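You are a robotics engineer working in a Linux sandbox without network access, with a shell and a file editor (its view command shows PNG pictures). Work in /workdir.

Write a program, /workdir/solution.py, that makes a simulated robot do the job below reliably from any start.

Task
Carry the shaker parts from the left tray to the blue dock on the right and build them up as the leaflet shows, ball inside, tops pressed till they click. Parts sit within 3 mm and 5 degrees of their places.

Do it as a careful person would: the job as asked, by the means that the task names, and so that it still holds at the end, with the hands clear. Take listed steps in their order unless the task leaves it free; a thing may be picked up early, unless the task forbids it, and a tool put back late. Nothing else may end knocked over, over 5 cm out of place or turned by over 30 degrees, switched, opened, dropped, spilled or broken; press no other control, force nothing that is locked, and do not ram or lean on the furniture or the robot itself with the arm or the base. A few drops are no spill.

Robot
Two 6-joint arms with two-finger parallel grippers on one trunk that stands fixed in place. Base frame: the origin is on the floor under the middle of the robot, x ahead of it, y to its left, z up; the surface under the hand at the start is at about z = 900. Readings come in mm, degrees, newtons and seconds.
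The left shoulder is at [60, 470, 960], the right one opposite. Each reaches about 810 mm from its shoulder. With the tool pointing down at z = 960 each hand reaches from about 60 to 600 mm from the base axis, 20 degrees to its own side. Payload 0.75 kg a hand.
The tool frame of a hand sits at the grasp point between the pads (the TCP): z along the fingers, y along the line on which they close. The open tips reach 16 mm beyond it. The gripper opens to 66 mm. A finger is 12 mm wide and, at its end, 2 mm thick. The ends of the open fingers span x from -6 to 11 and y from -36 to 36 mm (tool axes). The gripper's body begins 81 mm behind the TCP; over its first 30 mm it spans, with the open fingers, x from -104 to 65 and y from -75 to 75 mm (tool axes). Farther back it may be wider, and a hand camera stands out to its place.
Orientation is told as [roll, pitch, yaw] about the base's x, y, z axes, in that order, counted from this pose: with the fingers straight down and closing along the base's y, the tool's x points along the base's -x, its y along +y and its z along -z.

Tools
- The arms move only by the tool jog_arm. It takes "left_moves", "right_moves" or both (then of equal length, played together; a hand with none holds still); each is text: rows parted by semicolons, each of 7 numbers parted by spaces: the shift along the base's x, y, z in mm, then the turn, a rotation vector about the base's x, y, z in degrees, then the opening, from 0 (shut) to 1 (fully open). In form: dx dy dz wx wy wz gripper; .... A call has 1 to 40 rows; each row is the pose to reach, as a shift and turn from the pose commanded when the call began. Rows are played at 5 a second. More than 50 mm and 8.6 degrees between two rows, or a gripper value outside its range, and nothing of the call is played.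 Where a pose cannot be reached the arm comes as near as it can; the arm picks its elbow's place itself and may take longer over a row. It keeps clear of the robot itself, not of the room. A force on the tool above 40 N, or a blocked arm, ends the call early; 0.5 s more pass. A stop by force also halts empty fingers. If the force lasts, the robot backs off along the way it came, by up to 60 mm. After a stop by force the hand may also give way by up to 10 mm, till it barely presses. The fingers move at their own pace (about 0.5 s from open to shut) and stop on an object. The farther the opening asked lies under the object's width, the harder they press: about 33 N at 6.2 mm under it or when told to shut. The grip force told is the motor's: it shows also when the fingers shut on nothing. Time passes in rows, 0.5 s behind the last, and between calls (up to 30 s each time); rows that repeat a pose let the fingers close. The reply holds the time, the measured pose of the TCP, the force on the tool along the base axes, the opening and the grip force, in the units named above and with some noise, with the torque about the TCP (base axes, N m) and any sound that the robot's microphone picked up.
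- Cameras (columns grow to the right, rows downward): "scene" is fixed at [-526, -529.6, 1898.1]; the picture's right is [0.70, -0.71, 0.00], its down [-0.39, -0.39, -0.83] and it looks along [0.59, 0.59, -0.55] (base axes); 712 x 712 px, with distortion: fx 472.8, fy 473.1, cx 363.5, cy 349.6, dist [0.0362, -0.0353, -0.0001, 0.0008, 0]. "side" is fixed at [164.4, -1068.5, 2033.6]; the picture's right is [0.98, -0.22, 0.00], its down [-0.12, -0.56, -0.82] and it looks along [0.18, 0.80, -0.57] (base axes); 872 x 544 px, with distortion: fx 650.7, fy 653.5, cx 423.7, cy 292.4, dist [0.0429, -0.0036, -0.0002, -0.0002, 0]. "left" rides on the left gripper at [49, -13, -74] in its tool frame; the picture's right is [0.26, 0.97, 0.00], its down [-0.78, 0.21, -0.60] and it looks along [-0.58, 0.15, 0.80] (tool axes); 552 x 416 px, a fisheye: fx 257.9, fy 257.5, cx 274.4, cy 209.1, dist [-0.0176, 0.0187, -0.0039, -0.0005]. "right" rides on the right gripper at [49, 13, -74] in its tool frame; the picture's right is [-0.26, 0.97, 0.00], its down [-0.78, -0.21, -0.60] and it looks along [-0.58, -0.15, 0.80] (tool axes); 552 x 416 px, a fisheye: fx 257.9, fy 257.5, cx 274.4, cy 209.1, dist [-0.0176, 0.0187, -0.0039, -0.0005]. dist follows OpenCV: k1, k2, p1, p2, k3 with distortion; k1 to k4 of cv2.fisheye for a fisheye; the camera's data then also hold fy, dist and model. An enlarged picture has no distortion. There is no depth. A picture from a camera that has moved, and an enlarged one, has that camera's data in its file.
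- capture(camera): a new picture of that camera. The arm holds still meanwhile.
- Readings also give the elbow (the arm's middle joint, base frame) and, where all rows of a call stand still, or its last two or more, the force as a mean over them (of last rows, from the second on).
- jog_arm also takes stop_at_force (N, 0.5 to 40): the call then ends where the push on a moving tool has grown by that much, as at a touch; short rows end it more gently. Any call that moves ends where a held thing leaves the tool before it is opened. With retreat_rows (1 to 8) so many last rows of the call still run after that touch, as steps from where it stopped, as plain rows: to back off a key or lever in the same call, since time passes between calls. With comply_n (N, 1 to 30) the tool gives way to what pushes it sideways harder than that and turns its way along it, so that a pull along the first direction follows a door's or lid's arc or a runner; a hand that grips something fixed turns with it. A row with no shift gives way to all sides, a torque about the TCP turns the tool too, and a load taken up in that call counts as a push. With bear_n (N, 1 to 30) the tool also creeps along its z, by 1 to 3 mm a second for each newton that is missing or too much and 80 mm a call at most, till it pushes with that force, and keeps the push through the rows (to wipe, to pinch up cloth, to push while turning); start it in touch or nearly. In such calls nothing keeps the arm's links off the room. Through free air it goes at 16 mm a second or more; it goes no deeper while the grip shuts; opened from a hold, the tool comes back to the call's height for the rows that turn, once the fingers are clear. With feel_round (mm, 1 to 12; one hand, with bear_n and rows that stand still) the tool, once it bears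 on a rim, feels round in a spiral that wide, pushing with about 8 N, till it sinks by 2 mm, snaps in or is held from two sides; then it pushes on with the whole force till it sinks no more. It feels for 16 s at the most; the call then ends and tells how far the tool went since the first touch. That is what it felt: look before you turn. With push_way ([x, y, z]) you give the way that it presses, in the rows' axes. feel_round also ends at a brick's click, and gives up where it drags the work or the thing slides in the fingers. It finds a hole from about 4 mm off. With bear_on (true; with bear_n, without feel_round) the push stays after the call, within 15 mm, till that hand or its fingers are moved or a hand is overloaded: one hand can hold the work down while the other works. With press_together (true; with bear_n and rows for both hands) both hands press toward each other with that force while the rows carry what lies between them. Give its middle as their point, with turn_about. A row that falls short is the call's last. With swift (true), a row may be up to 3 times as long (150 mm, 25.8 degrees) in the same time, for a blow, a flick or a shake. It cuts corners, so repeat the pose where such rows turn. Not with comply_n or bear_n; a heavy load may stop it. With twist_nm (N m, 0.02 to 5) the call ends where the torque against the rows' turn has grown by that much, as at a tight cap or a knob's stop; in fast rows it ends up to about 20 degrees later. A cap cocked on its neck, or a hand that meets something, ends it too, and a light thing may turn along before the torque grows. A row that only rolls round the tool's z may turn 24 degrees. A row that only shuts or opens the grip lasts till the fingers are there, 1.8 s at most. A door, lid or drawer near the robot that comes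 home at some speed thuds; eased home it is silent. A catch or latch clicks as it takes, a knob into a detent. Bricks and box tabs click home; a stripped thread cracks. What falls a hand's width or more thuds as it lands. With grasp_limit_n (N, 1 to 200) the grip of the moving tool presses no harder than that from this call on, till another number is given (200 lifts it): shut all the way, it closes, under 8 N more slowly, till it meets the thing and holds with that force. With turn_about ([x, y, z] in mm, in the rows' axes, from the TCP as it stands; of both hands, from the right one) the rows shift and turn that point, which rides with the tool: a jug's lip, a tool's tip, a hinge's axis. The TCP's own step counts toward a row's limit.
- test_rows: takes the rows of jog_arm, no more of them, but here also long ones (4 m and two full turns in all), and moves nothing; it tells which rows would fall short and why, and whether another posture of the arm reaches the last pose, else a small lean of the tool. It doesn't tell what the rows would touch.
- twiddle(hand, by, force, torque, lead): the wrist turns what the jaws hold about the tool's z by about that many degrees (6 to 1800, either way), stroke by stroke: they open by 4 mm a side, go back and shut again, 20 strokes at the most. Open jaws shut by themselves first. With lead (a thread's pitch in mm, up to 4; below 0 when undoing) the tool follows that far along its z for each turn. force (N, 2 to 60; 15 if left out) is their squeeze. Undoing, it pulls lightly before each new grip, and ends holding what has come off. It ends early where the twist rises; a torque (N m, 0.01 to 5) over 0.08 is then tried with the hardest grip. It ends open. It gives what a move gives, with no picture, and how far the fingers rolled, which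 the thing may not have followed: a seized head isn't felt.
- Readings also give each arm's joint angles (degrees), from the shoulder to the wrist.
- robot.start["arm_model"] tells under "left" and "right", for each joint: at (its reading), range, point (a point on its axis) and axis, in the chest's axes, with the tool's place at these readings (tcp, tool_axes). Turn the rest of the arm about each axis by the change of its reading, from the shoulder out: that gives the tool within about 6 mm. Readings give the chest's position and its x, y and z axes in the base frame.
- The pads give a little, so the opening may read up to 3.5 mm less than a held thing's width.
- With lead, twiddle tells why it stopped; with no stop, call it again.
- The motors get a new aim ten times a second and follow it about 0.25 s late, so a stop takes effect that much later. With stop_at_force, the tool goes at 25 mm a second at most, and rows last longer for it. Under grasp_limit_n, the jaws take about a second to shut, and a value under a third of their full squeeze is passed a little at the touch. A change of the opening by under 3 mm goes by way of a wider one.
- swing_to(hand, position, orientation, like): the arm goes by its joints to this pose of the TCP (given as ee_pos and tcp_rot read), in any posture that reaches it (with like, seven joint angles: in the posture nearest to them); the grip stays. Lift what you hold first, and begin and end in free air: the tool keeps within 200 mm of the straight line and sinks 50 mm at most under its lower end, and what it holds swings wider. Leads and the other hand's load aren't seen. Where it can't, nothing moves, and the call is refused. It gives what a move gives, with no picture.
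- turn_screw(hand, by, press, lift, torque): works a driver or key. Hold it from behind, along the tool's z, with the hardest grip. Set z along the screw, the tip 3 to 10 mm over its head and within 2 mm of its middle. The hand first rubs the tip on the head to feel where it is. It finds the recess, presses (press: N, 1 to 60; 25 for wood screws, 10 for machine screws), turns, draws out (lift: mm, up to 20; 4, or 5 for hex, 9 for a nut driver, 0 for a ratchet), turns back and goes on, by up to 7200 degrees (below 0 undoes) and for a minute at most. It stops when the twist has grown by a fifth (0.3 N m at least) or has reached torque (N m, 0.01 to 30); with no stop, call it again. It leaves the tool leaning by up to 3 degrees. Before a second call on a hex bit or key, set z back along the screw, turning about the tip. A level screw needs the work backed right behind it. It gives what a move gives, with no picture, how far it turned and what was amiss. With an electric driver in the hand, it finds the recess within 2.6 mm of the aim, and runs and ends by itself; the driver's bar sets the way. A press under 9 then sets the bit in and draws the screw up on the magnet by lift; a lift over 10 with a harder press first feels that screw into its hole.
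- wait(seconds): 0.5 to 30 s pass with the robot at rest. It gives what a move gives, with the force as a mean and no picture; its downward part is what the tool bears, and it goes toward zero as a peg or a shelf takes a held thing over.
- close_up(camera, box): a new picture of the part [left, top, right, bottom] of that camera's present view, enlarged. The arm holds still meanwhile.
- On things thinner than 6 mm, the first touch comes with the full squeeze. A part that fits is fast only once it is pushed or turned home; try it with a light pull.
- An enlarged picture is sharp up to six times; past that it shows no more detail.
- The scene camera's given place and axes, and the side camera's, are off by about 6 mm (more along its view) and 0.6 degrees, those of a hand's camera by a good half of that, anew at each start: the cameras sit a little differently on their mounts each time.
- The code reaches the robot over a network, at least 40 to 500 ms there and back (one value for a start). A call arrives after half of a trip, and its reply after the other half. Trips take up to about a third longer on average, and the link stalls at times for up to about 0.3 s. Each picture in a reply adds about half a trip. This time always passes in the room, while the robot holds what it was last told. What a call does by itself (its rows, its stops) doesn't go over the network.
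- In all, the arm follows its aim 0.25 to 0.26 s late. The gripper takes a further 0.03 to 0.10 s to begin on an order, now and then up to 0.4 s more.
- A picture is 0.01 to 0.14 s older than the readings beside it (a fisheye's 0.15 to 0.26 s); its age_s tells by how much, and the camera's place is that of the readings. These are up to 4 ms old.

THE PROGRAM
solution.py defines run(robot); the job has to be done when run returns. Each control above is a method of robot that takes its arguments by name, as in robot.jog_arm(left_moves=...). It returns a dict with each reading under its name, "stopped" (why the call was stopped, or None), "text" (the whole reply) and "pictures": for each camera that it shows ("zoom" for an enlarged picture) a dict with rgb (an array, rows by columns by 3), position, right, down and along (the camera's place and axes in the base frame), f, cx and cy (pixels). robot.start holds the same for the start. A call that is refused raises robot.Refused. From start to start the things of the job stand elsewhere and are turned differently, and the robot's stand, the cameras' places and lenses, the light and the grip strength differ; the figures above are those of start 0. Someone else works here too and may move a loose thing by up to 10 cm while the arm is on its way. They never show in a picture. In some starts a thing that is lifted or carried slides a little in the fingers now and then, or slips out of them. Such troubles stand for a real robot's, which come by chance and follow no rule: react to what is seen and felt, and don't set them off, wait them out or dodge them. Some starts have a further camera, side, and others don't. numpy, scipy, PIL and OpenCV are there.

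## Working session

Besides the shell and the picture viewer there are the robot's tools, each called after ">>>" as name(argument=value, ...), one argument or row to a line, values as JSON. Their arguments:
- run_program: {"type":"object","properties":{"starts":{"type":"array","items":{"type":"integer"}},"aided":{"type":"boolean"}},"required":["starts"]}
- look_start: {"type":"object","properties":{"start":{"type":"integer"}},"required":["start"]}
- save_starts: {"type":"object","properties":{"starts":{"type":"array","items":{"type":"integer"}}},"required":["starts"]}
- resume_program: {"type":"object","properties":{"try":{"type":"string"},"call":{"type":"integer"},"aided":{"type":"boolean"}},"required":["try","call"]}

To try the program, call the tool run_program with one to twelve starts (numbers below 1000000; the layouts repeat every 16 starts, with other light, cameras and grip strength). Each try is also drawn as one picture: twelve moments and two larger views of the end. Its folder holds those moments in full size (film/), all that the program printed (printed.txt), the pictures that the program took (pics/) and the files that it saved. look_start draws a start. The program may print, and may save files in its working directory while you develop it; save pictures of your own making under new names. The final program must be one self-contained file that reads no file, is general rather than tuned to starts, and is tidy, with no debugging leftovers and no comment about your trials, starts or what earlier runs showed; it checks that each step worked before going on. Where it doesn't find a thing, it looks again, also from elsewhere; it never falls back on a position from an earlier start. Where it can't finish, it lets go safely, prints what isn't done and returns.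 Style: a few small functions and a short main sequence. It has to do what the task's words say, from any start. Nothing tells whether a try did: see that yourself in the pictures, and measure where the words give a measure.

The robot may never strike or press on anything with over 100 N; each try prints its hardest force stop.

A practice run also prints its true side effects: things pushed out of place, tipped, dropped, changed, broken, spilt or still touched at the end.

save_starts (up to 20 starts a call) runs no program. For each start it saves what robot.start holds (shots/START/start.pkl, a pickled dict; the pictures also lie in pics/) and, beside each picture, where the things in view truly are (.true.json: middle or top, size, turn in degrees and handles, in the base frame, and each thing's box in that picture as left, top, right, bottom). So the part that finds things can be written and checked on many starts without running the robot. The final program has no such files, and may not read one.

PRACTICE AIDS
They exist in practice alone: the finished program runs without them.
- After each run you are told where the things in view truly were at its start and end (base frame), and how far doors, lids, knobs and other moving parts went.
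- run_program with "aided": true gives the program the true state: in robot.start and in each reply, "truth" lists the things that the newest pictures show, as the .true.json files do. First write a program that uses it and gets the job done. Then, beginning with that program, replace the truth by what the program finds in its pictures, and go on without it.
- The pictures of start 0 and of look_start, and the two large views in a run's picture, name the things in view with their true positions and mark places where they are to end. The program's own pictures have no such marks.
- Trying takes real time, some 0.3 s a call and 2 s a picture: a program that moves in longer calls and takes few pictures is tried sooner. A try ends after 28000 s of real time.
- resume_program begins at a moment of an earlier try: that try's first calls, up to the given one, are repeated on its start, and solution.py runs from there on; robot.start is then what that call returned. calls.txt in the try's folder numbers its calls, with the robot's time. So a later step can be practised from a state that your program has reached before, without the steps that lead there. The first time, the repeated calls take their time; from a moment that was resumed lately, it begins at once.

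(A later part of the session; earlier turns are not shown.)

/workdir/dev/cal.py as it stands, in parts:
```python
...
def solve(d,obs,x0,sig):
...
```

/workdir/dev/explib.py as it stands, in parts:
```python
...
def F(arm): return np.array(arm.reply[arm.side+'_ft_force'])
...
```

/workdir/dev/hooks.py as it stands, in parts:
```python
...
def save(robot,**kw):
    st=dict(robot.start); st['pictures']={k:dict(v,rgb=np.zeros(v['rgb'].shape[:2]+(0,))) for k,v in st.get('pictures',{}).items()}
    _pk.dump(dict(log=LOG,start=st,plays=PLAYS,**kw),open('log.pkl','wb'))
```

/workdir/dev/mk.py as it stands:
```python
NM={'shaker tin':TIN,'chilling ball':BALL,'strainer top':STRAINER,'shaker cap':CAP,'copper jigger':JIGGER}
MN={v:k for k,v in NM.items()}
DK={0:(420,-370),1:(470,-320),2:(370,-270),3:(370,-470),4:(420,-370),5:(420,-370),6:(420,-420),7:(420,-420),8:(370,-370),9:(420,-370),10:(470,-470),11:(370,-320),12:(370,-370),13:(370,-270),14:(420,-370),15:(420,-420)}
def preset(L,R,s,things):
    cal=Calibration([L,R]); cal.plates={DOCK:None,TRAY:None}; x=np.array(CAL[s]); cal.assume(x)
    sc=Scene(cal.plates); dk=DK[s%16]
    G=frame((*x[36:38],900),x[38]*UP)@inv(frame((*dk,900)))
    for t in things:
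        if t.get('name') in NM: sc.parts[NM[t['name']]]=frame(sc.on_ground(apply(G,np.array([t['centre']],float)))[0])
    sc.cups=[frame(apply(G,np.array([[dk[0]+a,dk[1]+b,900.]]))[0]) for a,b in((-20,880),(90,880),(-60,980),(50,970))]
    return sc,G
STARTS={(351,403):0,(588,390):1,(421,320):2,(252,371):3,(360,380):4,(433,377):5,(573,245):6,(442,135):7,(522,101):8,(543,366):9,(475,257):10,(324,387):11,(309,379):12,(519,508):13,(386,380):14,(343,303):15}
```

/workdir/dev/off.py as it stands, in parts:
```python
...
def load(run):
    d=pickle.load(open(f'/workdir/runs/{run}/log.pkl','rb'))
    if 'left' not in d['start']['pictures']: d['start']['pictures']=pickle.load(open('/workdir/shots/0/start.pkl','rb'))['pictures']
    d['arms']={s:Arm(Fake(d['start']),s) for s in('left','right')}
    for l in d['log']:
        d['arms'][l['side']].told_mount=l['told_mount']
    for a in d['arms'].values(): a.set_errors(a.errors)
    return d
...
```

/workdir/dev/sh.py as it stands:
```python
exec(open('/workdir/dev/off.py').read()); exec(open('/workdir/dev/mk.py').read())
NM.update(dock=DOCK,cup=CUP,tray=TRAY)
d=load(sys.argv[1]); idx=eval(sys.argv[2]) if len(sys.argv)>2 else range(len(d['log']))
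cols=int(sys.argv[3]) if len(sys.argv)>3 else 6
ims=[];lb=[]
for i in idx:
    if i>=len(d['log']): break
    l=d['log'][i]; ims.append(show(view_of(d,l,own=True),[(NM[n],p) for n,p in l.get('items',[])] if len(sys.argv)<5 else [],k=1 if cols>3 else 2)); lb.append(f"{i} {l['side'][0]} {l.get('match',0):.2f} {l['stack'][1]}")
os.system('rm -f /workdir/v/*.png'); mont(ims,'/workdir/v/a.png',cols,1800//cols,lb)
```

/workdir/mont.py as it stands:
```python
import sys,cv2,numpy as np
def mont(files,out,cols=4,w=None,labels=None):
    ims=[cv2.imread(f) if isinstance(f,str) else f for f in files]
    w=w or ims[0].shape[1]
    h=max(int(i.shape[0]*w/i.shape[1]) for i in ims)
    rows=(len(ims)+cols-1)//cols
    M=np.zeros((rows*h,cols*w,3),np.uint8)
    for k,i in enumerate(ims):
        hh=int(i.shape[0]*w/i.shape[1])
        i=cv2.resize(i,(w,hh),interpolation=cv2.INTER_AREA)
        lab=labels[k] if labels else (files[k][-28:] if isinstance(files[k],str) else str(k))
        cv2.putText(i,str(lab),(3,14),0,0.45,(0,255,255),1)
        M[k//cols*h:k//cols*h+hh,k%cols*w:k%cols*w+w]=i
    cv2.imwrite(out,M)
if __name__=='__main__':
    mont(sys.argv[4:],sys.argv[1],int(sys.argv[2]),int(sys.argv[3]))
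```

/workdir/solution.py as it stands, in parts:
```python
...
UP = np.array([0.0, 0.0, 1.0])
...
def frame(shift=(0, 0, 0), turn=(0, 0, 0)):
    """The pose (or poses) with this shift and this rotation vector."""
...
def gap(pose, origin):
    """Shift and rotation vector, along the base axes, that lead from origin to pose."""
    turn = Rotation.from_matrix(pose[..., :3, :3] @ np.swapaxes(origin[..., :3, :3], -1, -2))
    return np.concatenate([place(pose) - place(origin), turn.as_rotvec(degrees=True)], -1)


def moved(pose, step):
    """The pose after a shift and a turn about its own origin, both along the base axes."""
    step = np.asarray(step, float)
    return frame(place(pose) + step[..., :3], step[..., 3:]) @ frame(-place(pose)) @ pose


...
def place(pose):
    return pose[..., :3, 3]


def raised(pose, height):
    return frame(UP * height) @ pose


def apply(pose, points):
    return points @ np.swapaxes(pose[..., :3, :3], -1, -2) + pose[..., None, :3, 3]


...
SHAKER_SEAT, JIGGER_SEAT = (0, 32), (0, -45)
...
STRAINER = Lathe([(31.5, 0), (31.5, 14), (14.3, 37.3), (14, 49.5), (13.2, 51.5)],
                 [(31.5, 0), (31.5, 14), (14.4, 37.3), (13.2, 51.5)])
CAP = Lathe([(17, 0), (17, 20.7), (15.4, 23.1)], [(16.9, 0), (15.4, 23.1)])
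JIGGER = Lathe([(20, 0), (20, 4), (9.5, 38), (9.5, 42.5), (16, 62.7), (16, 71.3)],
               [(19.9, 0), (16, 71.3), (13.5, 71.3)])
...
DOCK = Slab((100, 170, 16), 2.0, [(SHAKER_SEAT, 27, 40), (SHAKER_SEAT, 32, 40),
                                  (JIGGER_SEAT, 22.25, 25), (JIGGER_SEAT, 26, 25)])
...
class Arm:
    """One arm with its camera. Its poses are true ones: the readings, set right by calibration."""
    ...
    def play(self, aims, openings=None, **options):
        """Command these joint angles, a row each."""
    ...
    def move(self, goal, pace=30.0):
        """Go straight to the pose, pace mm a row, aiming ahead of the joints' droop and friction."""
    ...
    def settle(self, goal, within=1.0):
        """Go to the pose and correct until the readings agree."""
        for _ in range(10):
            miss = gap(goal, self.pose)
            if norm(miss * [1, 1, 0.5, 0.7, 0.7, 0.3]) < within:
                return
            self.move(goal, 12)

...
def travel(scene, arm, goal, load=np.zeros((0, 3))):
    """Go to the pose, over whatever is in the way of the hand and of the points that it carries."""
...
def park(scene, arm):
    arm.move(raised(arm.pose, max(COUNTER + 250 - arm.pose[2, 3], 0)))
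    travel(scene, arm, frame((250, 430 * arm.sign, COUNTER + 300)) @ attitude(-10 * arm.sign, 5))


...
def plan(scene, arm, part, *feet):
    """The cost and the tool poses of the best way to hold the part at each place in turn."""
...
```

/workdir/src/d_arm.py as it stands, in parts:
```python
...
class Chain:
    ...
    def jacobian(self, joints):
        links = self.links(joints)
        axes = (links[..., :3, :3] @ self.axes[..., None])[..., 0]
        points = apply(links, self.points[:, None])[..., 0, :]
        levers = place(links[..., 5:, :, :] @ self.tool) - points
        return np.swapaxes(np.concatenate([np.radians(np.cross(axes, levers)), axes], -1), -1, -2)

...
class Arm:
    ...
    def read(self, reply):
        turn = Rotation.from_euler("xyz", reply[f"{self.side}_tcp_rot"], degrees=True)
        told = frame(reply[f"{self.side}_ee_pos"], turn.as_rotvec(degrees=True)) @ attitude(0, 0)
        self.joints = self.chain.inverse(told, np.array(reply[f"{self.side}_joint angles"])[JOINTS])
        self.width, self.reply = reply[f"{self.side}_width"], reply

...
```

```bash
cd /workdir && cat > dev/t.py <<'E'
exec(open('/workdir/dev/off.py').read())
d=load('015_start0'); PL=d['plays']; R=d['arms']['right']
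i=[k for k,p in enumerate(PL) if p['tag']=='press'][0]
def row(p):
    a=d['arms'][p['side']]; J=a.chain.jacobian(p['q']); tau=np.degrees(J[:3]).T@p['F'][:3]/1000+J[3:].T@p['F'][3:]
    print('aim',p['aim']-q0,'q',p['q']-q0,'lag',p['q']-p['aim'],'tau',tau[[0,1,2,4]])
q0=PL[i-1]['q']; print(q0)
for p in PL[i-17:i+7]: row(p)
print()
i=[k for k,p in enumerate(PL) if p['side']=='left' and p['width']<36 and p['tag']=='shaker cap'][-1]
q0=PL[i]['q']; print(q0)
for p in PL[i-8:i+3]: row(p)
E
python dev/t.py
```

```text
[21.22  1.96 86.58 -3.4  86.64  2.48]
aim [-0.22  0.88 -9.75  0.23  8.18 -0.06] q [-0.12  0.63 -8.37  0.28  8.14 -0.08] lag [ 0.11 -0.25  1.38  0.05 -0.04 -0.01] tau [-0.1   1.06  2.85  1.44]
aim [-0.21  0.49 -6.22 -0.01  5.45  0.02] q [-0.31  0.68 -5.9   0.21  5.62 -0.23] lag [-0.1   0.18  0.31  0.22  0.17 -0.25] tau [ 0.01 -1.02 -1.48 -0.41]
aim [-0.07  0.44 -5.87 -0.06  5.13  0.18] q [-0.31  0.72 -5.61  0.21  5.28 -0.22] lag [-0.24  0.27  0.26  0.27  0.15 -0.4 ] tau [ 0.16 -0.64 -1.06 -0.35]
aim [ 0.07  0.34 -5.44 -0.11  4.79  0.33] q [-0.08  0.7  -5.31  0.19  5.11  0.12] lag [-0.15  0.36  0.14  0.3   0.32 -0.21] tau [ 0.05 -0.68 -1.26 -0.45]
aim [ 0.05  0.24 -5.02 -0.14  4.39  0.27] q [-0.07  0.68 -4.83  0.2   4.75  0.15] lag [-0.12  0.45  0.19  0.34  0.36 -0.12] tau [ 0.14 -0.68 -1.56 -0.66]
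aim [ 0.02  0.13 -4.59 -0.18  3.94  0.2 ] q [-0.07  0.69 -4.57  0.2   4.38  0.07] lag [-0.09  0.56  0.02  0.38  0.44 -0.12] tau [ 0.1  -0.46 -0.99 -0.37]
aim [-0.01 -0.02 -4.11 -0.22  3.53  0.16] q [-0.1   0.66 -3.74  0.2   3.48  0.09] lag [-0.09  0.68  0.37  0.42 -0.05 -0.07] tau [ 0.1  -0.39 -1.14 -0.52]
aim [-0.03 -0.2  -3.59 -0.26  3.17  0.13] q [-0.05  0.69 -3.27  0.11  3.29  0.16] lag [-0.02  0.89  0.32  0.37  0.12  0.03] tau [ 0.27 -0.57 -1.64 -0.75]
aim [-0.07 -0.39 -3.05 -0.25  2.64  0.07] q [-0.16  0.68 -2.99  0.11  3.02  0.16] lag [-0.09  1.07  0.07  0.36  0.38  0.1 ] tau [-0.04 -0.37 -1.84 -1.02]
aim [-0.03 -0.59 -2.51 -0.25  2.11  0.03] q [-0.16  0.59 -2.03  0.03  2.03 -0.08] lag [-0.13  1.18  0.48  0.28 -0.07 -0.11] tau [ 0.46 -0.64 -2.34 -1.22]
aim [ 0.01 -0.77 -1.98 -0.21  1.64  0.12] q [-0.17  0.64 -1.8   0.03  1.75 -0.17] lag [-0.18  1.41  0.19  0.24  0.11 -0.29] tau [ 0.17 -0.42 -2.38 -1.4 ]
aim [ 0.06 -1.   -1.41 -0.17  1.17  0.27] q [-0.01  0.61 -1.39 -0.07  1.47 -0.1 ] lag [-0.08  1.61  0.02  0.1   0.3  -0.36] tau [-0.06 -0.16 -2.17 -1.39]
aim [ 0.01 -1.2  -0.86 -0.08  0.65  0.35] q [-0.01  0.36 -0.52 -0.01  0.59  0.35] lag [-0.03  1.56  0.34  0.06 -0.06 -0.  ] tau [ 0.02 -0.66 -2.37 -1.23]
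aim [-0.05 -1.27 -0.48 -0.01  0.31  0.21] q [ 0.02  0.08 -0.15 -0.03  0.19  0.41] lag [ 0.06  1.36  0.33 -0.02 -0.12  0.19] tau [ 0.16 -0.67 -2.48 -1.46]
aim [-0.12 -1.2  -0.3   0.06  0.16  0.04] q [-0.03  0.06 -0.11  0.07  0.16  0.35] lag [0.09 1.26 0.19 0.01 0.   0.31] tau [-0.13 -1.36 -3.03 -1.32]
aim [-0.18 -1.1  -0.14  0.09  0.02 -0.11] q [ 0.01 -0.01 -0.   -0.01  0.02  0.11] lag [ 0.19  1.09  0.13 -0.1   0.    0.22] tau [ 0.06 -1.55 -2.77 -1.04]
aim [-0.25 -0.97 -0.03  0.15 -0.05 -0.13] q [0. 0. 0. 0. 0. 0.] lag [ 0.25  0.97  0.03 -0.15  0.05  0.13] tau [ 0.46 -2.16 -3.35 -1.08]
aim [-0.25 -0.41  0.44  0.17  0.1  -0.13] q [-0.17 -0.27  0.28  0.2  -0.22 -0.07] lag [ 0.08  0.13 -0.16  0.02 -0.32  0.06] tau [ 0.03 -4.04 -5.31 -1.61]
aim [-0.25  0.16  0.91  0.19  0.24 -0.13] q [-0.13 -0.35  0.54  0.2  -0.2  -0.03] lag [ 0.12 -0.51 -0.37  0.01 -0.44  0.1 ] tau [-0.2  -5.94 -6.46 -1.49]
aim [-0.25  0.72  1.37  0.21  0.39 -0.13] q [-0.15 -0.37  0.56  0.21 -0.1  -0.06] lag [ 0.1  -1.1  -0.81 -0.01 -0.49  0.07] tau [-0.19 -7.57 -7.42 -1.42]
aim [-0.25  1.29  1.84  0.23  0.54 -0.13] q [-0.15 -0.48  0.77  0.21 -0.2  -0.06] lag [ 0.1  -1.77 -1.07 -0.03 -0.74  0.08] tau [  0.15 -10.42 -11.22  -2.31]
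aim [ 0.01 -1.2  -0.86 -0.08  0.65  0.35] q [ 0.06 -0.43  0.45  0.11  0.58  0.12] lag [ 0.05  0.77  1.31  0.19 -0.07 -0.23] tau [-0.11  1.69  2.66  0.89]
aim [ 0.01 -1.2  -0.86 -0.08  0.65  0.35] q [ 0.11 -0.44  0.2  -0.1   0.55  0.18] lag [ 0.09  0.76  1.06 -0.03 -0.1  -0.17] tau [-0.19  0.74  1.6   0.71]
aim [-0.19  0.81 -9.39  0.14  7.95  0.03] q [-0.17  0.87 -8.28  0.26  7.61  0.1 ] lag [ 0.03  0.06  1.12  0.12 -0.34  0.07] tau [0.33 0.53 2.38 1.4 ]

[59.02 39.94 52.59  4.29 74.97 -1.34]
aim [ 0.03 -2.23 -1.78 -0.33  1.59 -0.14] q [-0.16  0.79 -1.46 -0.13  1.9  -0.38] lag [-0.19  3.02  0.33  0.19  0.31 -0.24] tau [-0.39  1.36  0.41 -0.26]
aim [ 0.06 -2.67 -2.   -0.09  1.29 -0.07] q [-0.17  0.55 -1.76 -0.1   1.86 -0.5 ] lag [-0.23  3.22  0.24 -0.01  0.57 -0.43] tau [-0.1   1.62  0.24 -0.54]
aim [ 0.11 -2.74  0.33  0.03 -0.71  0.11] q [ 0.02  0.15  0.17 -0.2  -0.33  0.05] lag [-0.09  2.9  -0.16 -0.24  0.38 -0.07] tau [-0.52 -0.26 -2.72 -2.44]
aim [ 0.02 -2.59  0.32  0.15 -0.68 -0.08] q [ 0.02  0.14  0.15 -0.2  -0.4   0.05] lag [-0.    2.73 -0.16 -0.35  0.28  0.13] tau [-0.2  -0.07 -2.16 -1.97]
aim [-0.07 -2.44  0.32  0.27 -0.61 -0.28] q [ 0.03  0.07  0.46  0.11 -0.63 -0.05] lag [ 0.09  2.52  0.14 -0.15 -0.03  0.23] tau [-0.28  1.34  0.16 -0.61]
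aim [-0.18 -2.24  0.21  0.23 -0.49 -0.46] q [ 0.    0.12  0.35  0.12 -0.56 -0.07] lag [ 0.18  2.36  0.14 -0.11 -0.07  0.39] tau [-0.55 -1.03 -3.02 -2.33]
aim [-0.28 -2.07  0.16  0.19 -0.39 -0.61] q [-0.14  0.05  0.62  0.14 -0.36 -0.2 ] lag [ 0.14  2.11  0.46 -0.05  0.03  0.41] tau [0.02 1.93 1.81 0.7 ]
aim [-0.28 -1.76 -0.11  0.13 -0.42 -0.68] q [-0.16 -0.06  0.22  0.13 -0.21 -0.59] lag [ 0.12  1.7   0.33 -0.    0.2   0.08] tau [0.14 2.41 3.01 1.67]
aim [ 0.02 -2.59  0.32  0.15 -0.68 -0.08] q [0. 0. 0. 0. 0. 0.] lag [-0.02  2.59 -0.32 -0.15  0.68  0.08] tau [-0.08  1.35  0.75  0.04]
aim [ 0.02 -2.59  0.32  0.15 -0.68 -0.08] q [ 0.12 -0.16  0.02  0.01 -0.36 -0.01] lag [ 0.09  2.43 -0.3  -0.14  0.32  0.07] tau [-0.26 -0.28 -1.32 -1.1 ]
aim [-0.1  -1.51 -4.05  0.16  3.49 -0.23] q [ 0.07 -0.35 -3.13  0.02  3.29 -0.09] lag [ 0.17  1.16  0.92 -0.14 -0.19  0.14] tau [-0.    1.82  2.86  1.86]
```

```bash
cd /workdir && cat > dev/exp9.py <<'E'
def desc(arm,goal,mode,step,gain):
    out=[]
    for k in range(45):
        miss=gap(goal,arm.pose); out.append(np.r_[-miss,F(arm)[2]])
        if miss[2]>0: break
        J=arm.chain.jacobian(arm.joints+arm.offsets)
        if mode=='A': dq=np.linalg.solve(J,np.r_[gain*miss[:2],-step,.5*miss[3:]])
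        else:
            dq=np.linalg.solve(J,[0,0,-step,0,0,0]); js={'B':[0,4],'C':[3,4]}[mode]
            dq[js]+=gain*np.linalg.solve(J[:2][:,js],miss[:2])
        arm.play([arm.aim+dq])
    return np.array(out)
def run(robot):
  s=STARTS[tuple(np.round(next(t['centre'] for t in robot.start['truth'] if t['name']=='shaker tin')[:2]).astype(int))]
  res=[]
  try:
    L,R=Arm(robot,'left'),Arm(robot,'right')
    sc,G=preset(L,R,s,robot.start['truth'])
    for a in(L,R): park(sc,a)
    mid=apply(G,np.array([[DK[s][0]-70,-60,920.]]))[0]; seat=place(sc.plates[DOCK]@frame((*SHAKER_SEAT,113)))
    for n,(arm,part,foot) in enumerate([(R,STRAINER,seat),(R,JIGGER,seat-UP*80),(L,CAP,mid)]):
        c,(g,)=plan(sc,arm,part,foot)
        travel(sc,arm,raised(g,40))
        for rep in range(2):
          for mode in(('A',1.5,.7),('B',1.5,.5),('B',2.5,.5),('C',2.5,.5),('A',2.5,.4)):
            arm.move(moved(g,[-60,0,30,0,0,0])); arm.move(raised(g,38)); arm.settle(raised(g,26),1.5)
            res.append((n,mode,desc(arm,g,*mode)))
        if n: park(sc,arm)
  finally: save(robot,res=res)
E
(cat src/*.py dev/hooks.py dev/caldata.py dev/mk.py dev/explib.py dev/exp9.py) > solution.py && python -c "import solution"
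```

```text
(no output)
```

>>> run_program(
  starts=[0,1,2,7],
  aided=true,
)

```text
start 0: the program ran to its end; ended at 760 s after 587 calls; force stops 0; side effects: none; picture: runs/016_start0/film.png
truly, at the start (base frame, mm): shaker tin middle [351.0, 403.0, 957.0], turned -86.0 degrees; chilling ball middle [452.0, 402.0, 920.0], turned -67.0 degrees; copper jigger middle [394.0, 336.0, 939.0], turned 103.0 degrees; strainer top middle [365.0, 209.0, 930.0], turned -6.0 degrees; shaker cap middle [574.0, 373.0, 911.0], turned 25.0 degrees; drying tray middle [402.0, 311.0, 906.0], turned -86.0 degrees; plastic cup middle [400.0, 510.0, 944.0], turned -90.0 degrees; shaker dock middle [420.0, -370.0, 920.0], turned -90.0 degrees; plastic cup middle [510.0, 510.0, 944.0], turned 10.0 degrees; plastic cup middle [360.0, 610.0, 944.0], turned 60.0 degrees; plastic cup middle [470.0, 600.0, 944.0], turned -40.0 degrees; lane two send button middle [621.0, 202.0, 902.0], slid to -0.0 (shut 0.0, open 2.0); lane one send button middle [650.0, 437.0, 902.0], slid to -0.0 (shut 0.0, open 2.0); lane five send button middle [629.0, -494.0, 902.0], slid to -0.0 (shut 0.0, open 2.0); sponge middle [370.0, -810.0, 916.0]; jigger middle [600.0, 630.0, 944.0], turned -90.0 degrees
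truly, at the end (base frame, mm): shaker tin middle [351.0, 403.0, 957.0], turned -86.0 degrees; chilling ball middle [452.0, 402.0, 920.0], turned -67.0 degrees; copper jigger middle [394.0, 336.0, 939.0], turned 103.0 degrees; strainer top middle [365.0, 209.0, 930.0], turned -6.0 degrees; shaker cap middle [574.0, 373.0, 911.0], turned 25.0 degrees; plastic cup middle [400.0, 510.0, 944.0], turned -90.0 degrees; plastic cup middle [360.0, 610.0, 944.0], turned 60.0 degrees; shaker dock middle [420.0, -370.0, 920.0], turned -90.0 degrees; drying tray middle [402.0, 311.0, 906.0], turned -86.0 degrees; plastic cup middle [510.0, 510.0, 944.0], turned 10.0 degrees; plastic cup middle [470.0, 600.0, 944.0], turned -40.0 degrees; tall glass middle [400.0, 740.0, 975.0], turned -90.0 degrees
truly, parts that move: lane two send button slides from 0 (shut) to 2 (open) mm: -0 at the start, -0 to -0 on the way, -0 at the end; lane one send button slides from 0 (shut) to 2 (open) mm: -0 at the start, -0 to -0 on the way, -0 at the end; lane five send button slides from 0 (shut) to 2 (open) mm: -0 at the start, -0 to -0 on the way, -0 at the end; lane four send button slides from 0 (shut) to 2 (open) mm: -0 at the start, -0 to -0 on the way, -0 at the end; lane three send button slides from 0 (shut) to 2 (open) mm: -0 at the start, -0 to -0 on the way, -0 at the end

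start 1: the program ran to its end; ended at 488 s after 520 calls; force stops 0; side effects: none; picture: runs/016_start1/film.png
truly, at the start (base frame, mm): shaker tin middle [588.0, 390.0, 953.0], turned 57.0 degrees; chilling ball middle [487.0, 454.0, 920.0], turned 18.0 degrees; copper jigger middle [537.0, 42.0, 935.0], turned 157.0 degrees; strainer top middle [447.0, 254.0, 930.0], turned -135.0 degrees; shaker cap middle [376.0, 454.0, 915.0], turned 140.0 degrees; drying tray middle [447.0, 341.0, 906.0], turned -90.0 degrees; plastic cup middle [450.0, 560.0, 944.0], turned -90.0 degrees; shaker dock middle [470.0, -320.0, 920.0], turned -90.0 degrees; plastic cup middle [560.0, 560.0, 944.0], turned 10.0 degrees; plastic cup middle [410.0, 660.0, 944.0], turned 60.0 degrees; lane two send button middle [671.0, 252.0, 902.0], slid to -0.0 (shut 0.0, open 2.0); sponge middle [420.0, -760.0, 916.0]; plastic cup middle [520.0, 650.0, 944.0], turned -40.0 degrees; lane one send button middle [700.0, 487.0, 902.0], slid to -0.0 (shut 0.0, open 2.0)
truly, at the end (base frame, mm): shaker tin middle [588.0, 390.0, 953.0], turned 57.0 degrees; chilling ball middle [487.0, 454.0, 920.0], turned 18.0 degrees; copper jigger middle [537.0, 42.0, 935.0], turned 157.0 degrees; strainer top middle [447.0, 254.0, 930.0], turned -135.0 degrees; shaker cap middle [376.0, 454.0, 915.0], turned 140.0 degrees; plastic cup middle [450.0, 560.0, 944.0], turned -90.0 degrees; drying tray middle [447.0, 341.0, 906.0], turned -90.0 degrees; plastic cup middle [410.0, 660.0, 944.0], turned 60.0 degrees; shaker dock middle [470.0, -320.0, 920.0], turned -90.0 degrees; plastic cup middle [560.0, 560.0, 944.0], turned 10.0 degrees; plastic cup middle [520.0, 650.0, 944.0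], turned -40.0 degrees
truly, parts that move: lane two send button slides from 0 (shut) to 2 (open) mm: -0 at the start, -0 to -0 on the way, -0 at the end; lane one send button slides from 0 (shut) to 2 (open) mm: -0 at the start, -0 to -0 on the way, -0 at the end; lane four send button slides from 0 (shut) to 2 (open) mm: -0 at the start, -0 to -0 on the way, -0 at the end; lane five send button slides from 0 (shut) to 2 (open) mm: -0 at the start, -0 to -0 on the way, -0 at the end; lane three send button slides from 0 (shut) to 2 (open) mm: -0 at the start, -0 to -0 on the way, -0 at the end

start 2: the program ran to its end; ended at 786 s after 579 calls; force stops 0; side effects: none; picture: runs/016_start2/film.png
truly, at the start (base frame, mm): shaker tin middle [421.0, 320.0, 957.0], turned -156.0 degrees; chilling ball middle [514.0, 359.0, 916.0], turned 33.0 degrees; copper jigger middle [301.0, 334.0, 939.0], turned 41.0 degrees; strainer top middle [407.0, 167.0, 926.0], turned 40.0 degrees; shaker cap middle [240.0, 415.0, 911.0], turned -57.0 degrees; plastic cup middle [350.0, 610.0, 944.0], turned -90.0 degrees; drying tray middle [355.0, 385.0, 906.0], turned -90.0 degrees; plastic cup middle [460.0, 610.0, 944.0], turned 10.0 degrees; plastic cup middle [310.0, 710.0, 944.0], turned 60.0 degrees; plastic cup middle [420.0, 700.0, 944.0], turned -40.0 degrees; shaker dock middle [370.0, -270.0, 920.0], turned -90.0 degrees; sponge middle [320.0, -710.0, 916.0]; lane one send button middle [600.0, 537.0, 902.0], slid to -0.0 (shut 0.0, open 2.0); lane two send button middle [571.0, 302.0, 902.0], slid to -0.0 (shut 0.0, open 2.0); jigger middle [550.0, 730.0, 944.0], turned -90.0 degrees; lane five send button middle [579.0, -394.0,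 902.0], slid to -0.0 (shut 0.0, open 2.0)
truly, at the end (base frame, mm): shaker tin middle [421.0, 320.0, 957.0], turned -156.0 degrees; chilling ball middle [514.0, 359.0, 916.0], turned 33.0 degrees; copper jigger middle [301.0, 334.0, 939.0], turned 41.0 degrees; strainer top middle [407.0, 167.0, 926.0], turned 40.0 degrees; shaker cap middle [240.0, 415.0, 911.0], turned -57.0 degrees; drying tray middle [355.0, 385.0, 906.0], turned -90.0 degrees; plastic cup middle [350.0, 610.0, 944.0], turned -90.0 degrees; shaker dock middle [370.0, -270.0, 920.0], turned -90.0 degrees; plastic cup middle [460.0, 610.0, 944.0], turned 10.0 degrees; plastic cup middle [310.0, 710.0, 944.0], turned 60.0 degrees; sponge middle [320.0, -710.0, 916.0]; plastic cup middle [420.0, 700.0, 944.0], turned -40.0 degrees; lane five send button middle [579.0, -394.0, 902.0], slid to -0.0 (shut 0.0, open 2.0)
truly, parts that move: lane one send button slides from 0 (shut) to 2 (open) mm: -0 at the start, -0 to -0 on the way, -0 at the end; lane two send button slides from 0 (shut) to 2 (open) mm: -0 at the start, -0 to -0 on the way, -0 at the end; lane five send button slides from 0 (shut) to 2 (open) mm: -0 at the start, -0 to -0 on the way, -0 at the end; lane six send button slides from 0 (shut) to 2 (open) mm: -0 at the start, -0 to -0 on the way, -0 at the end; lane four send button slides from 0 (shut) to 2 (open) mm: -0 at the start, -0 to -0 on the way, -0 at the end; lane three send button slides from 0 (shut) to 2 (open) mm: -0 at the start, -0 to -0 on the way, -0 at the end

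start 7: the program ran to its end; ended at 743 s after 620 calls; force stops 0; side effects: none; picture: runs/016_start7/film.png
truly, at the start (base frame, mm): shaker tin middle [442.0, 135.0, 957.0], turned 178.0 degrees; chilling ball middle [566.0, 285.0, 916.0], turned -116.0 degrees; copper jigger middle [379.0, 320.0, 939.0], turned -178.0 degrees; strainer top middle [355.0, 150.0, 930.0], turned -91.0 degrees; shaker cap middle [532.0, 179.0, 911.0], turned 161.0 degrees; drying tray middle [392.0, 240.0, 906.0], turned -91.0 degrees; shaker dock middle [420.0, -420.0, 920.0], turned -90.0 degrees; plastic cup middle [400.0, 460.0, 944.0], turned -90.0 degrees; plastic cup middle [510.0, 460.0, 944.0], turned 10.0 degrees; plastic cup middle [360.0, 560.0, 944.0], turned 60.0 degrees; lane two send button middle [621.0, 152.0, 902.0], slid to -0.0 (shut 0.0, open 2.0); lane five send button middle [629.0, -544.0, 902.0], slid to -0.0 (shut 0.0, open 2.0); plastic cup middle [470.0, 550.0, 944.0], turned -40.0 degrees; lane four send button middle [611.0, -311.0, 902.0], slid to -0.0 (shut 0.0, open 2.0)
truly, at the end (base frame, mm): shaker tin middle [442.0, 135.0, 957.0], turned 178.0 degrees; chilling ball middle [566.0, 285.0, 916.0], turned -116.0 degrees; copper jigger middle [379.0, 320.0, 939.0], turned -178.0 degrees; strainer top middle [355.0, 150.0, 930.0], turned -91.0 degrees; shaker cap middle [532.0, 179.0, 911.0], turned 161.0 degrees; plastic cup middle [400.0, 460.0, 944.0], turned -90.0 degrees; plastic cup middle [360.0, 560.0, 944.0], turned 60.0 degrees; shaker dock middle [420.0, -420.0, 920.0], turned -90.0 degrees; plastic cup middle [470.0, 550.0, 944.0], turned -40.0 degrees; plastic cup middle [510.0, 460.0, 944.0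], turned 10.0 degrees; drying tray middle [392.0, 240.0, 906.0], turned -91.0 degrees; tall glass middle [400.0, 690.0, 975.0], turned -90.0 degrees; lid middle [580.0, 700.0, 1129.0], turned -70.0 degrees
truly, parts that move: lane two send button slides from 0 (shut) to 2 (open) mm: -0 at the start, -0 to -0 on the way, -0 at the end; lane five send button slides from 0 (shut) to 2 (open) mm: -0 at the start, -0 to -0 on the way, -0 at the end; lane four send button slides from 0 (shut) to 2 (open) mm: -0 at the start, -0 to -0 on the way, -0 at the end; lane three send button slides from 0 (shut) to 2 (open) mm: -0 at the start, -0 to -0 on the way, -0 at the end
```

```bash
cd /workdir && ls runs | tail -4; cat > dev/t.py <<'E'
import pickle,glob,numpy as np,collections
np.set_printoptions(precision=2,suppress=True,linewidth=200)
D=collections.defaultdict(list)
for f in sorted(glob.glob('runs/016_*/log.pkl')):
    r=pickle.load(open(f,'rb'))['res']
    print(f,[ (round(np.median(np.concatenate([o[:,6] for n,m,o in r if n==k])),1),np.concatenate([o[:,6] for n,m,o in r if n==k]).max()) for k in range(3)])
    for n,m,o in r: D[n,m].append(o)
for k,L in sorted(D.items()):
    e=np.concatenate([o[o[:,2]<16] for o in L]); r=np.hypot(e[:,0],e[:,1])
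    def stall(o):
        z=o[:,2]; return max(max([j-i for j in range(i,len(z)) if z[i]-z[j]<1.5]) for i in range(len(z)) if z[i]<18)*k[1][1]
    print(k,'lat rms %.2f max %.2f'%(np.sqrt((r**2).mean()),r.max()),'tilt max %.2f'%np.hypot(e[:,3],e[:,4]).max(),'stall',sorted(stall(o) for o in L)[-3:],'jump %.1f'%max(-np.diff(o[:,2]).min() for o in L),'n',np.mean([len(o) for o in L]))
E
python dev/t.py
```

```text
016_start0
016_start1
016_start2
016_start7
runs/016_start0/log.pkl [(np.float64(3.7), np.float64(5.3)), (np.float64(2.7), np.float64(4.3)), (np.float64(2.3), np.float64(4.2))]
runs/016_start1/log.pkl [(np.float64(3.8), np.float64(5.9)), (np.float64(2.3), np.float64(4.0)), (np.float64(2.5), np.float64(4.5))]
runs/016_start2/log.pkl [(np.float64(3.1), np.float64(4.8)), (np.float64(2.8), np.float64(4.0)), (np.float64(1.8), np.float64(3.4))]
runs/016_start7/log.pkl [(np.float64(3.1), np.float64(4.9)), (np.float64(2.4), np.float64(4.2)), (np.float64(1.8), np.float64(3.4))]
(0, ('A', 1.5, 0.7)) lat rms 0.57 max 1.33 tilt max 0.58 stall [4.5, 4.5, 6.0] jump 5.5 n 21.0
(0, ('A', 2.5, 0.4)) lat rms 0.87 max 2.36 tilt max 1.01 stall [2.5, 5.0, 5.0] jump 8.1 n 13.125
(0, ('B', 1.5, 0.5)) lat rms 0.47 max 1.08 tilt max 1.64 stall [3.0, 3.0, 3.0] jump 3.5 n 18.125
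(0, ('B', 2.5, 0.5)) lat rms 0.67 max 1.54 tilt max 1.52 stall [2.5, 2.5, 2.5] jump 4.3 n 11.5
(0, ('C', 2.5, 0.5)) lat rms 0.58 max 1.41 tilt max 0.90 stall [2.5, 2.5, 2.5] jump 4.8 n 11.75
(1, ('A', 1.5, 0.7)) lat rms 0.69 max 1.60 tilt max 0.69 stall [3.0, 7.5, 9.0] jump 4.7 n 21.375
(1, ('A', 2.5, 0.4)) lat rms 0.80 max 1.64 tilt max 0.57 stall [5.0, 5.0, 5.0] jump 5.9 n 14.5
(1, ('B', 1.5, 0.5)) lat rms 0.50 max 1.22 tilt max 1.06 stall [3.0, 4.5, 4.5] jump 3.6 n 20.75
(1, ('B', 2.5, 0.5)) lat rms 0.55 max 1.47 tilt max 1.04 stall [2.5, 2.5, 2.5] jump 4.3 n 12.875
(1, ('C', 2.5, 0.5)) lat rms 0.54 max 1.49 tilt max 1.27 stall [2.5, 2.5, 2.5] jump 4.4 n 13.0
(2, ('A', 1.5, 0.7)) lat rms 0.82 max 2.18 tilt max 1.15 stall [7.5, 13.5, 24.0] jump 10.4 n 22.75
(2, ('A', 2.5, 0.4)) lat rms 0.83 max 1.73 tilt max 0.55 stall [2.5, 2.5, 5.0] jump 10.4 n 11.375
(2, ('B', 1.5, 0.5)) lat rms 0.58 max 1.43 tilt max 1.21 stall [6.0, 6.0, 7.5] jump 6.8 n 18.75
(2, ('B', 2.5, 0.5)) lat rms 0.65 max 1.30 tilt max 0.97 stall [5.0, 5.0, 5.0] jump 8.1 n 12.75
(2, ('C', 2.5, 0.5)) lat rms 0.66 max 1.65 tilt max 1.04 stall [5.0, 7.5, 10.0] jump 8.3 n 12.875
```

```bash
cd /workdir && grep -nE "sight" runs/015_start0/out.txt | awk '{print $3,$4,$5,$7}' | tr '\n' ';' | cut -c1-2200; python dev/sh.py 015_start0 "[7,14,15,38,39,41,44,47,54,55,78,79]"
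```

```text
0 strainer top 0.73;1 strainer top 0.79;2 strainer top 0.73;3 strainer top 0.79;4 strainer top 0.71;5 strainer top 0.70;6 strainer top 0.65;7 shaker tin 0.79;8 strainer top 0.73;9 strainer top 0.71;10 strainer top 0.61;11 strainer top 0.77;12 strainer top 0.85;13 strainer top 0.86;14 strainer top 0.79;15 shaker tin 0.33;16 strainer top 0.82;17 shaker tin 0.33;18 strainer top 0.82;19 shaker tin 0.33;20 strainer top 0.85;21 shaker tin 0.35;22 strainer top 0.80;23 shaker tin 0.33;24 strainer top 0.85;25 shaker tin 0.35;26 strainer top 0.80;27 shaker tin 0.33;28 strainer top 0.81;29 shaker tin 0.30;30 strainer top 0.83;31 shaker tin 0.23;32 strainer top 0.82;33 shaker tin 0.25;34 strainer top 0.82;35 shaker tin 0.25;36 strainer top 0.87;37 shaker tin 0.23;38 strainer top 0.89;39 strainer top 0.81;40 shaker cap 0.88;41 shaker cap 0.89;42 shaker cap 0.82;43 shaker cap 0.95;44 shaker cap 0.98;45 shaker cap 0.89;46 shaker cap 0.15;47 strainer top 0.81;48 shaker cap 0.87;49 shaker cap 0.79;50 shaker cap 0.97;51 shaker cap 0.88;52 shaker cap 0.99;53 shaker cap 0.92;54 shaker cap 0.92;55 strainer top 0.70;56 shaker cap 0.86;57 strainer top 0.78;58 shaker cap 0.89;59 strainer top 0.72;60 shaker cap 0.89;61 strainer top 0.02;62 shaker cap 0.91;63 strainer top 0.05;64 shaker cap 0.90;65 strainer top 0.03;66 shaker cap 0.85;67 strainer top 0.74;68 shaker cap 0.81;69 strainer top 0.02;70 shaker cap 0.82;71 strainer top 0.02;72 shaker cap 0.84;73 strainer top 0.85;74 shaker cap 0.88;75 strainer top 0.85;76 shaker cap 0.84;77 strainer top 0.82;78 shaker cap 0.88;79 shaker cap 0.72;
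```

View /workdir/v/a.png

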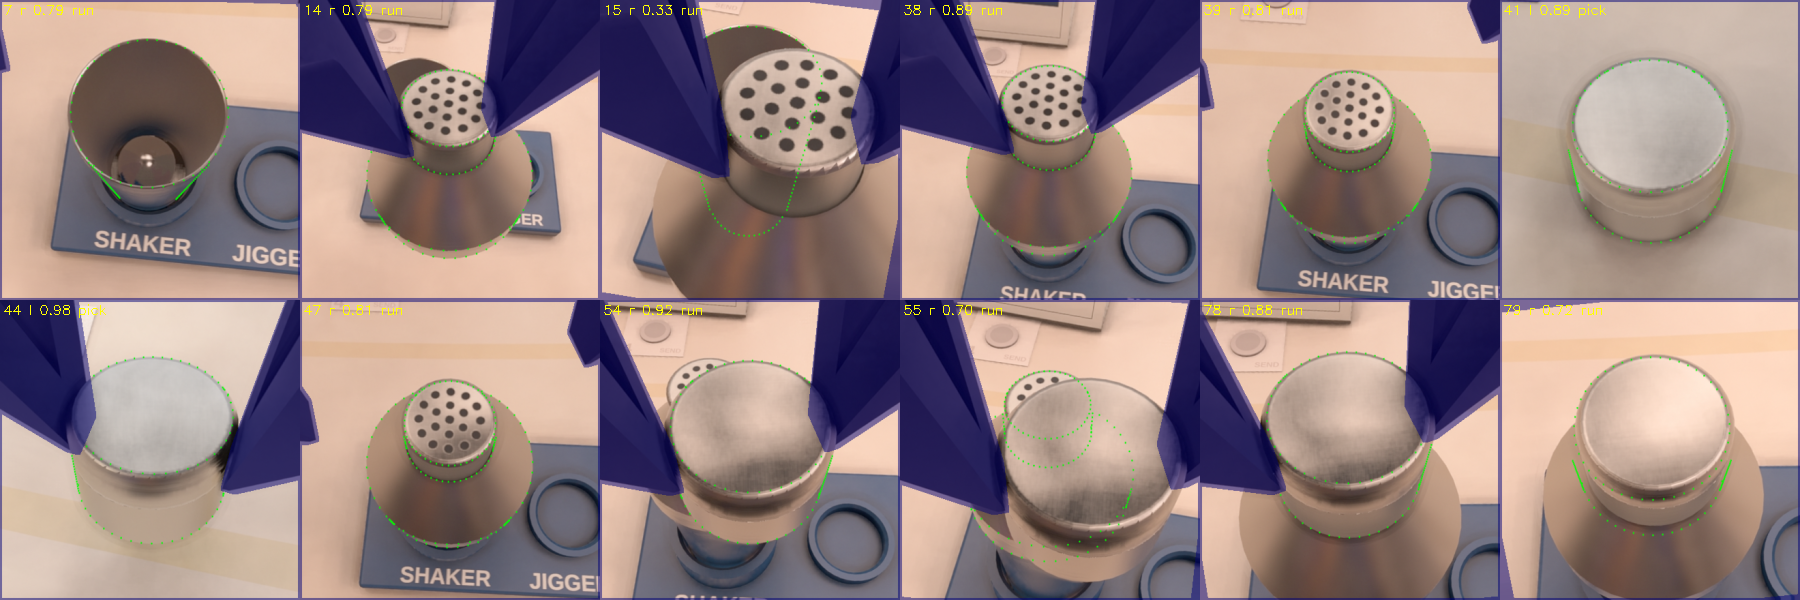

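```bash
cd /workdir && grep -E "sight (4[0-9]|5[0-6]|7[89]) |lifted|brought" runs/015_start0/out.txt | cut -c1-150; python dev/sh.py 015_start0 "[42,44,50,52,54,79]" 3 bare
```

```text
  lifted 26.4 [363.72 217.03 971.84] 1.393605542042711 ([365.0, 208.0, 970.0], 1)
  brought 26.4 [353.61 -23.75 942.94] 1.0480528038531385 ([350.0, -32.0, 942.0], 3)
  lifted 26.4 [354.67 -30.29 960.5 ] 0.2847727188121268 ([351.0, -35.0, 960.0], 1)
  brought 26.4 [ 360.31 -358.63 1082.54] 0.3976702788159393 ([353.0, -364.0, 1082.0], 0)
  sight 40 shaker cap match 0.88 d [-1.26  3.64  0.6   0.01  0.03  0.  ] sd [0.21 0.1  0.41 0.26 0.28]
  sight 41 shaker cap match 0.89 d [-0.14 -0.14  0.37  0.   -0.02  0.  ] sd [0.19 0.09 0.32 0.26 0.27]
  sight 42 shaker cap match 0.82 d [-0.17  0.28  0.39 -0.04  0.04  0.  ] sd [0.22 0.1  0.26 0.26 0.26]
  sight 43 shaker cap match 0.95 d [ 0.04  0.95  0.35 -0.29  0.41  0.  ] sd [0.28 0.16 0.29 0.52 0.54]
  sight 44 shaker cap match 0.98 d [-0.28 -0.43  1.75  0.94  0.1  -0.  ] sd [0.23 0.13 0.26 0.56 0.44]
  lifted 32.7 [570.19 385.85 947.02] 1.501364343465544 ([574.0, 374.0, 945.0], 1)
  sight 45 shaker cap match 0.89 d [ 0.1   0.02  0.37 -0.22  0.32  0.  ] sd [0.21 0.18 0.26 0.6  0.72]
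  brought 32.7 [355.49 -24.45 939.46] 0.33211603617231644 ([353.0, -33.0, 939.0], 1)
  sight 46 shaker cap match 0.15 d [-0.61 -1.15  0.02  0.   -0.01  0.  ] sd [0.3  0.37 0.77 0.29 0.29]
  sight 47 strainer top match 0.81 d [ 0.31 -0.03 -0.2   0.03 -0.09  0.  ] sd [0.12 0.11 0.3  0.19 0.23]
  sight 48 shaker cap match 0.87 d [ 0.95 -9.44  0.09  0.01  0.02 -0.  ] sd [0.14 0.11 0.38 0.27 0.27]
  sight 49 shaker cap match 0.79 d [-0.07 -0.05  0.02 -0.01  0.02 -0.  ] sd [0.14 0.15 0.38 0.27 0.26]
  sight 50 shaker cap match 0.97 d [ 0.04 -0.13  0.76  0.04  0.05 -0.  ] sd [0.17 0.13 0.25 0.27 0.27]
  sight 51 shaker cap match 0.88 d [ 0.42 -0.15  0.6   0.5  -0.38  0.  ] sd [0.18 0.16 0.26 0.63 0.49]
  sight 52 shaker cap match 0.99 d [-0.04 -0.45 -0.12 -1.26  1.89  0.  ] sd [0.17 0.14 0.26 0.54 0.5 ]
  lifted 32.7 [355.9  -34.07 950.74] 1.8049517227608016 ([353.0, -39.0, 950.0], 0)
  sight 53 shaker cap match 0.92 d [-0.31  0.02  0.24  0.19  0.18  0.  ] sd [0.2  0.13 0.28 0.53 0.49]
  brought 32.7 [ 384.56 -349.11 1098.6 ] 0.17585871596265004 ([377.0, -355.0, 1098.0], 2)
  sight 54 shaker cap match 0.92 d [-0.09 -0.12 -0.03  0.04  0.03  0.  ] sd [0.2  0.13 0.29 0.53 0.5 ]
  sight 55 strainer top match 0.70 d [ 0.32  0.48  0.01 -0.29 -0.03  0.  ] sd [0.56 0.62 0.82 0.68 0.78]
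  sight 56 shaker cap match 0.86 d [-0.24 -0.26  0.47 -0.14  0.12 -0.  ] sd [0.21 0.14 0.29 0.55 0.5 ]
  sight 78 shaker cap match 0.88 d [ 0.73  0.27  1.75 -0.42 -0.25  0.  ] sd [0.22 0.16 0.29 0.61 0.49]
  sight 79 shaker cap match 0.72 d [ 0.96 -0.46  0.3   0.07 -0.99 -0.  ] sd [0.26 0.14 0.46 0.57 0.78]
```

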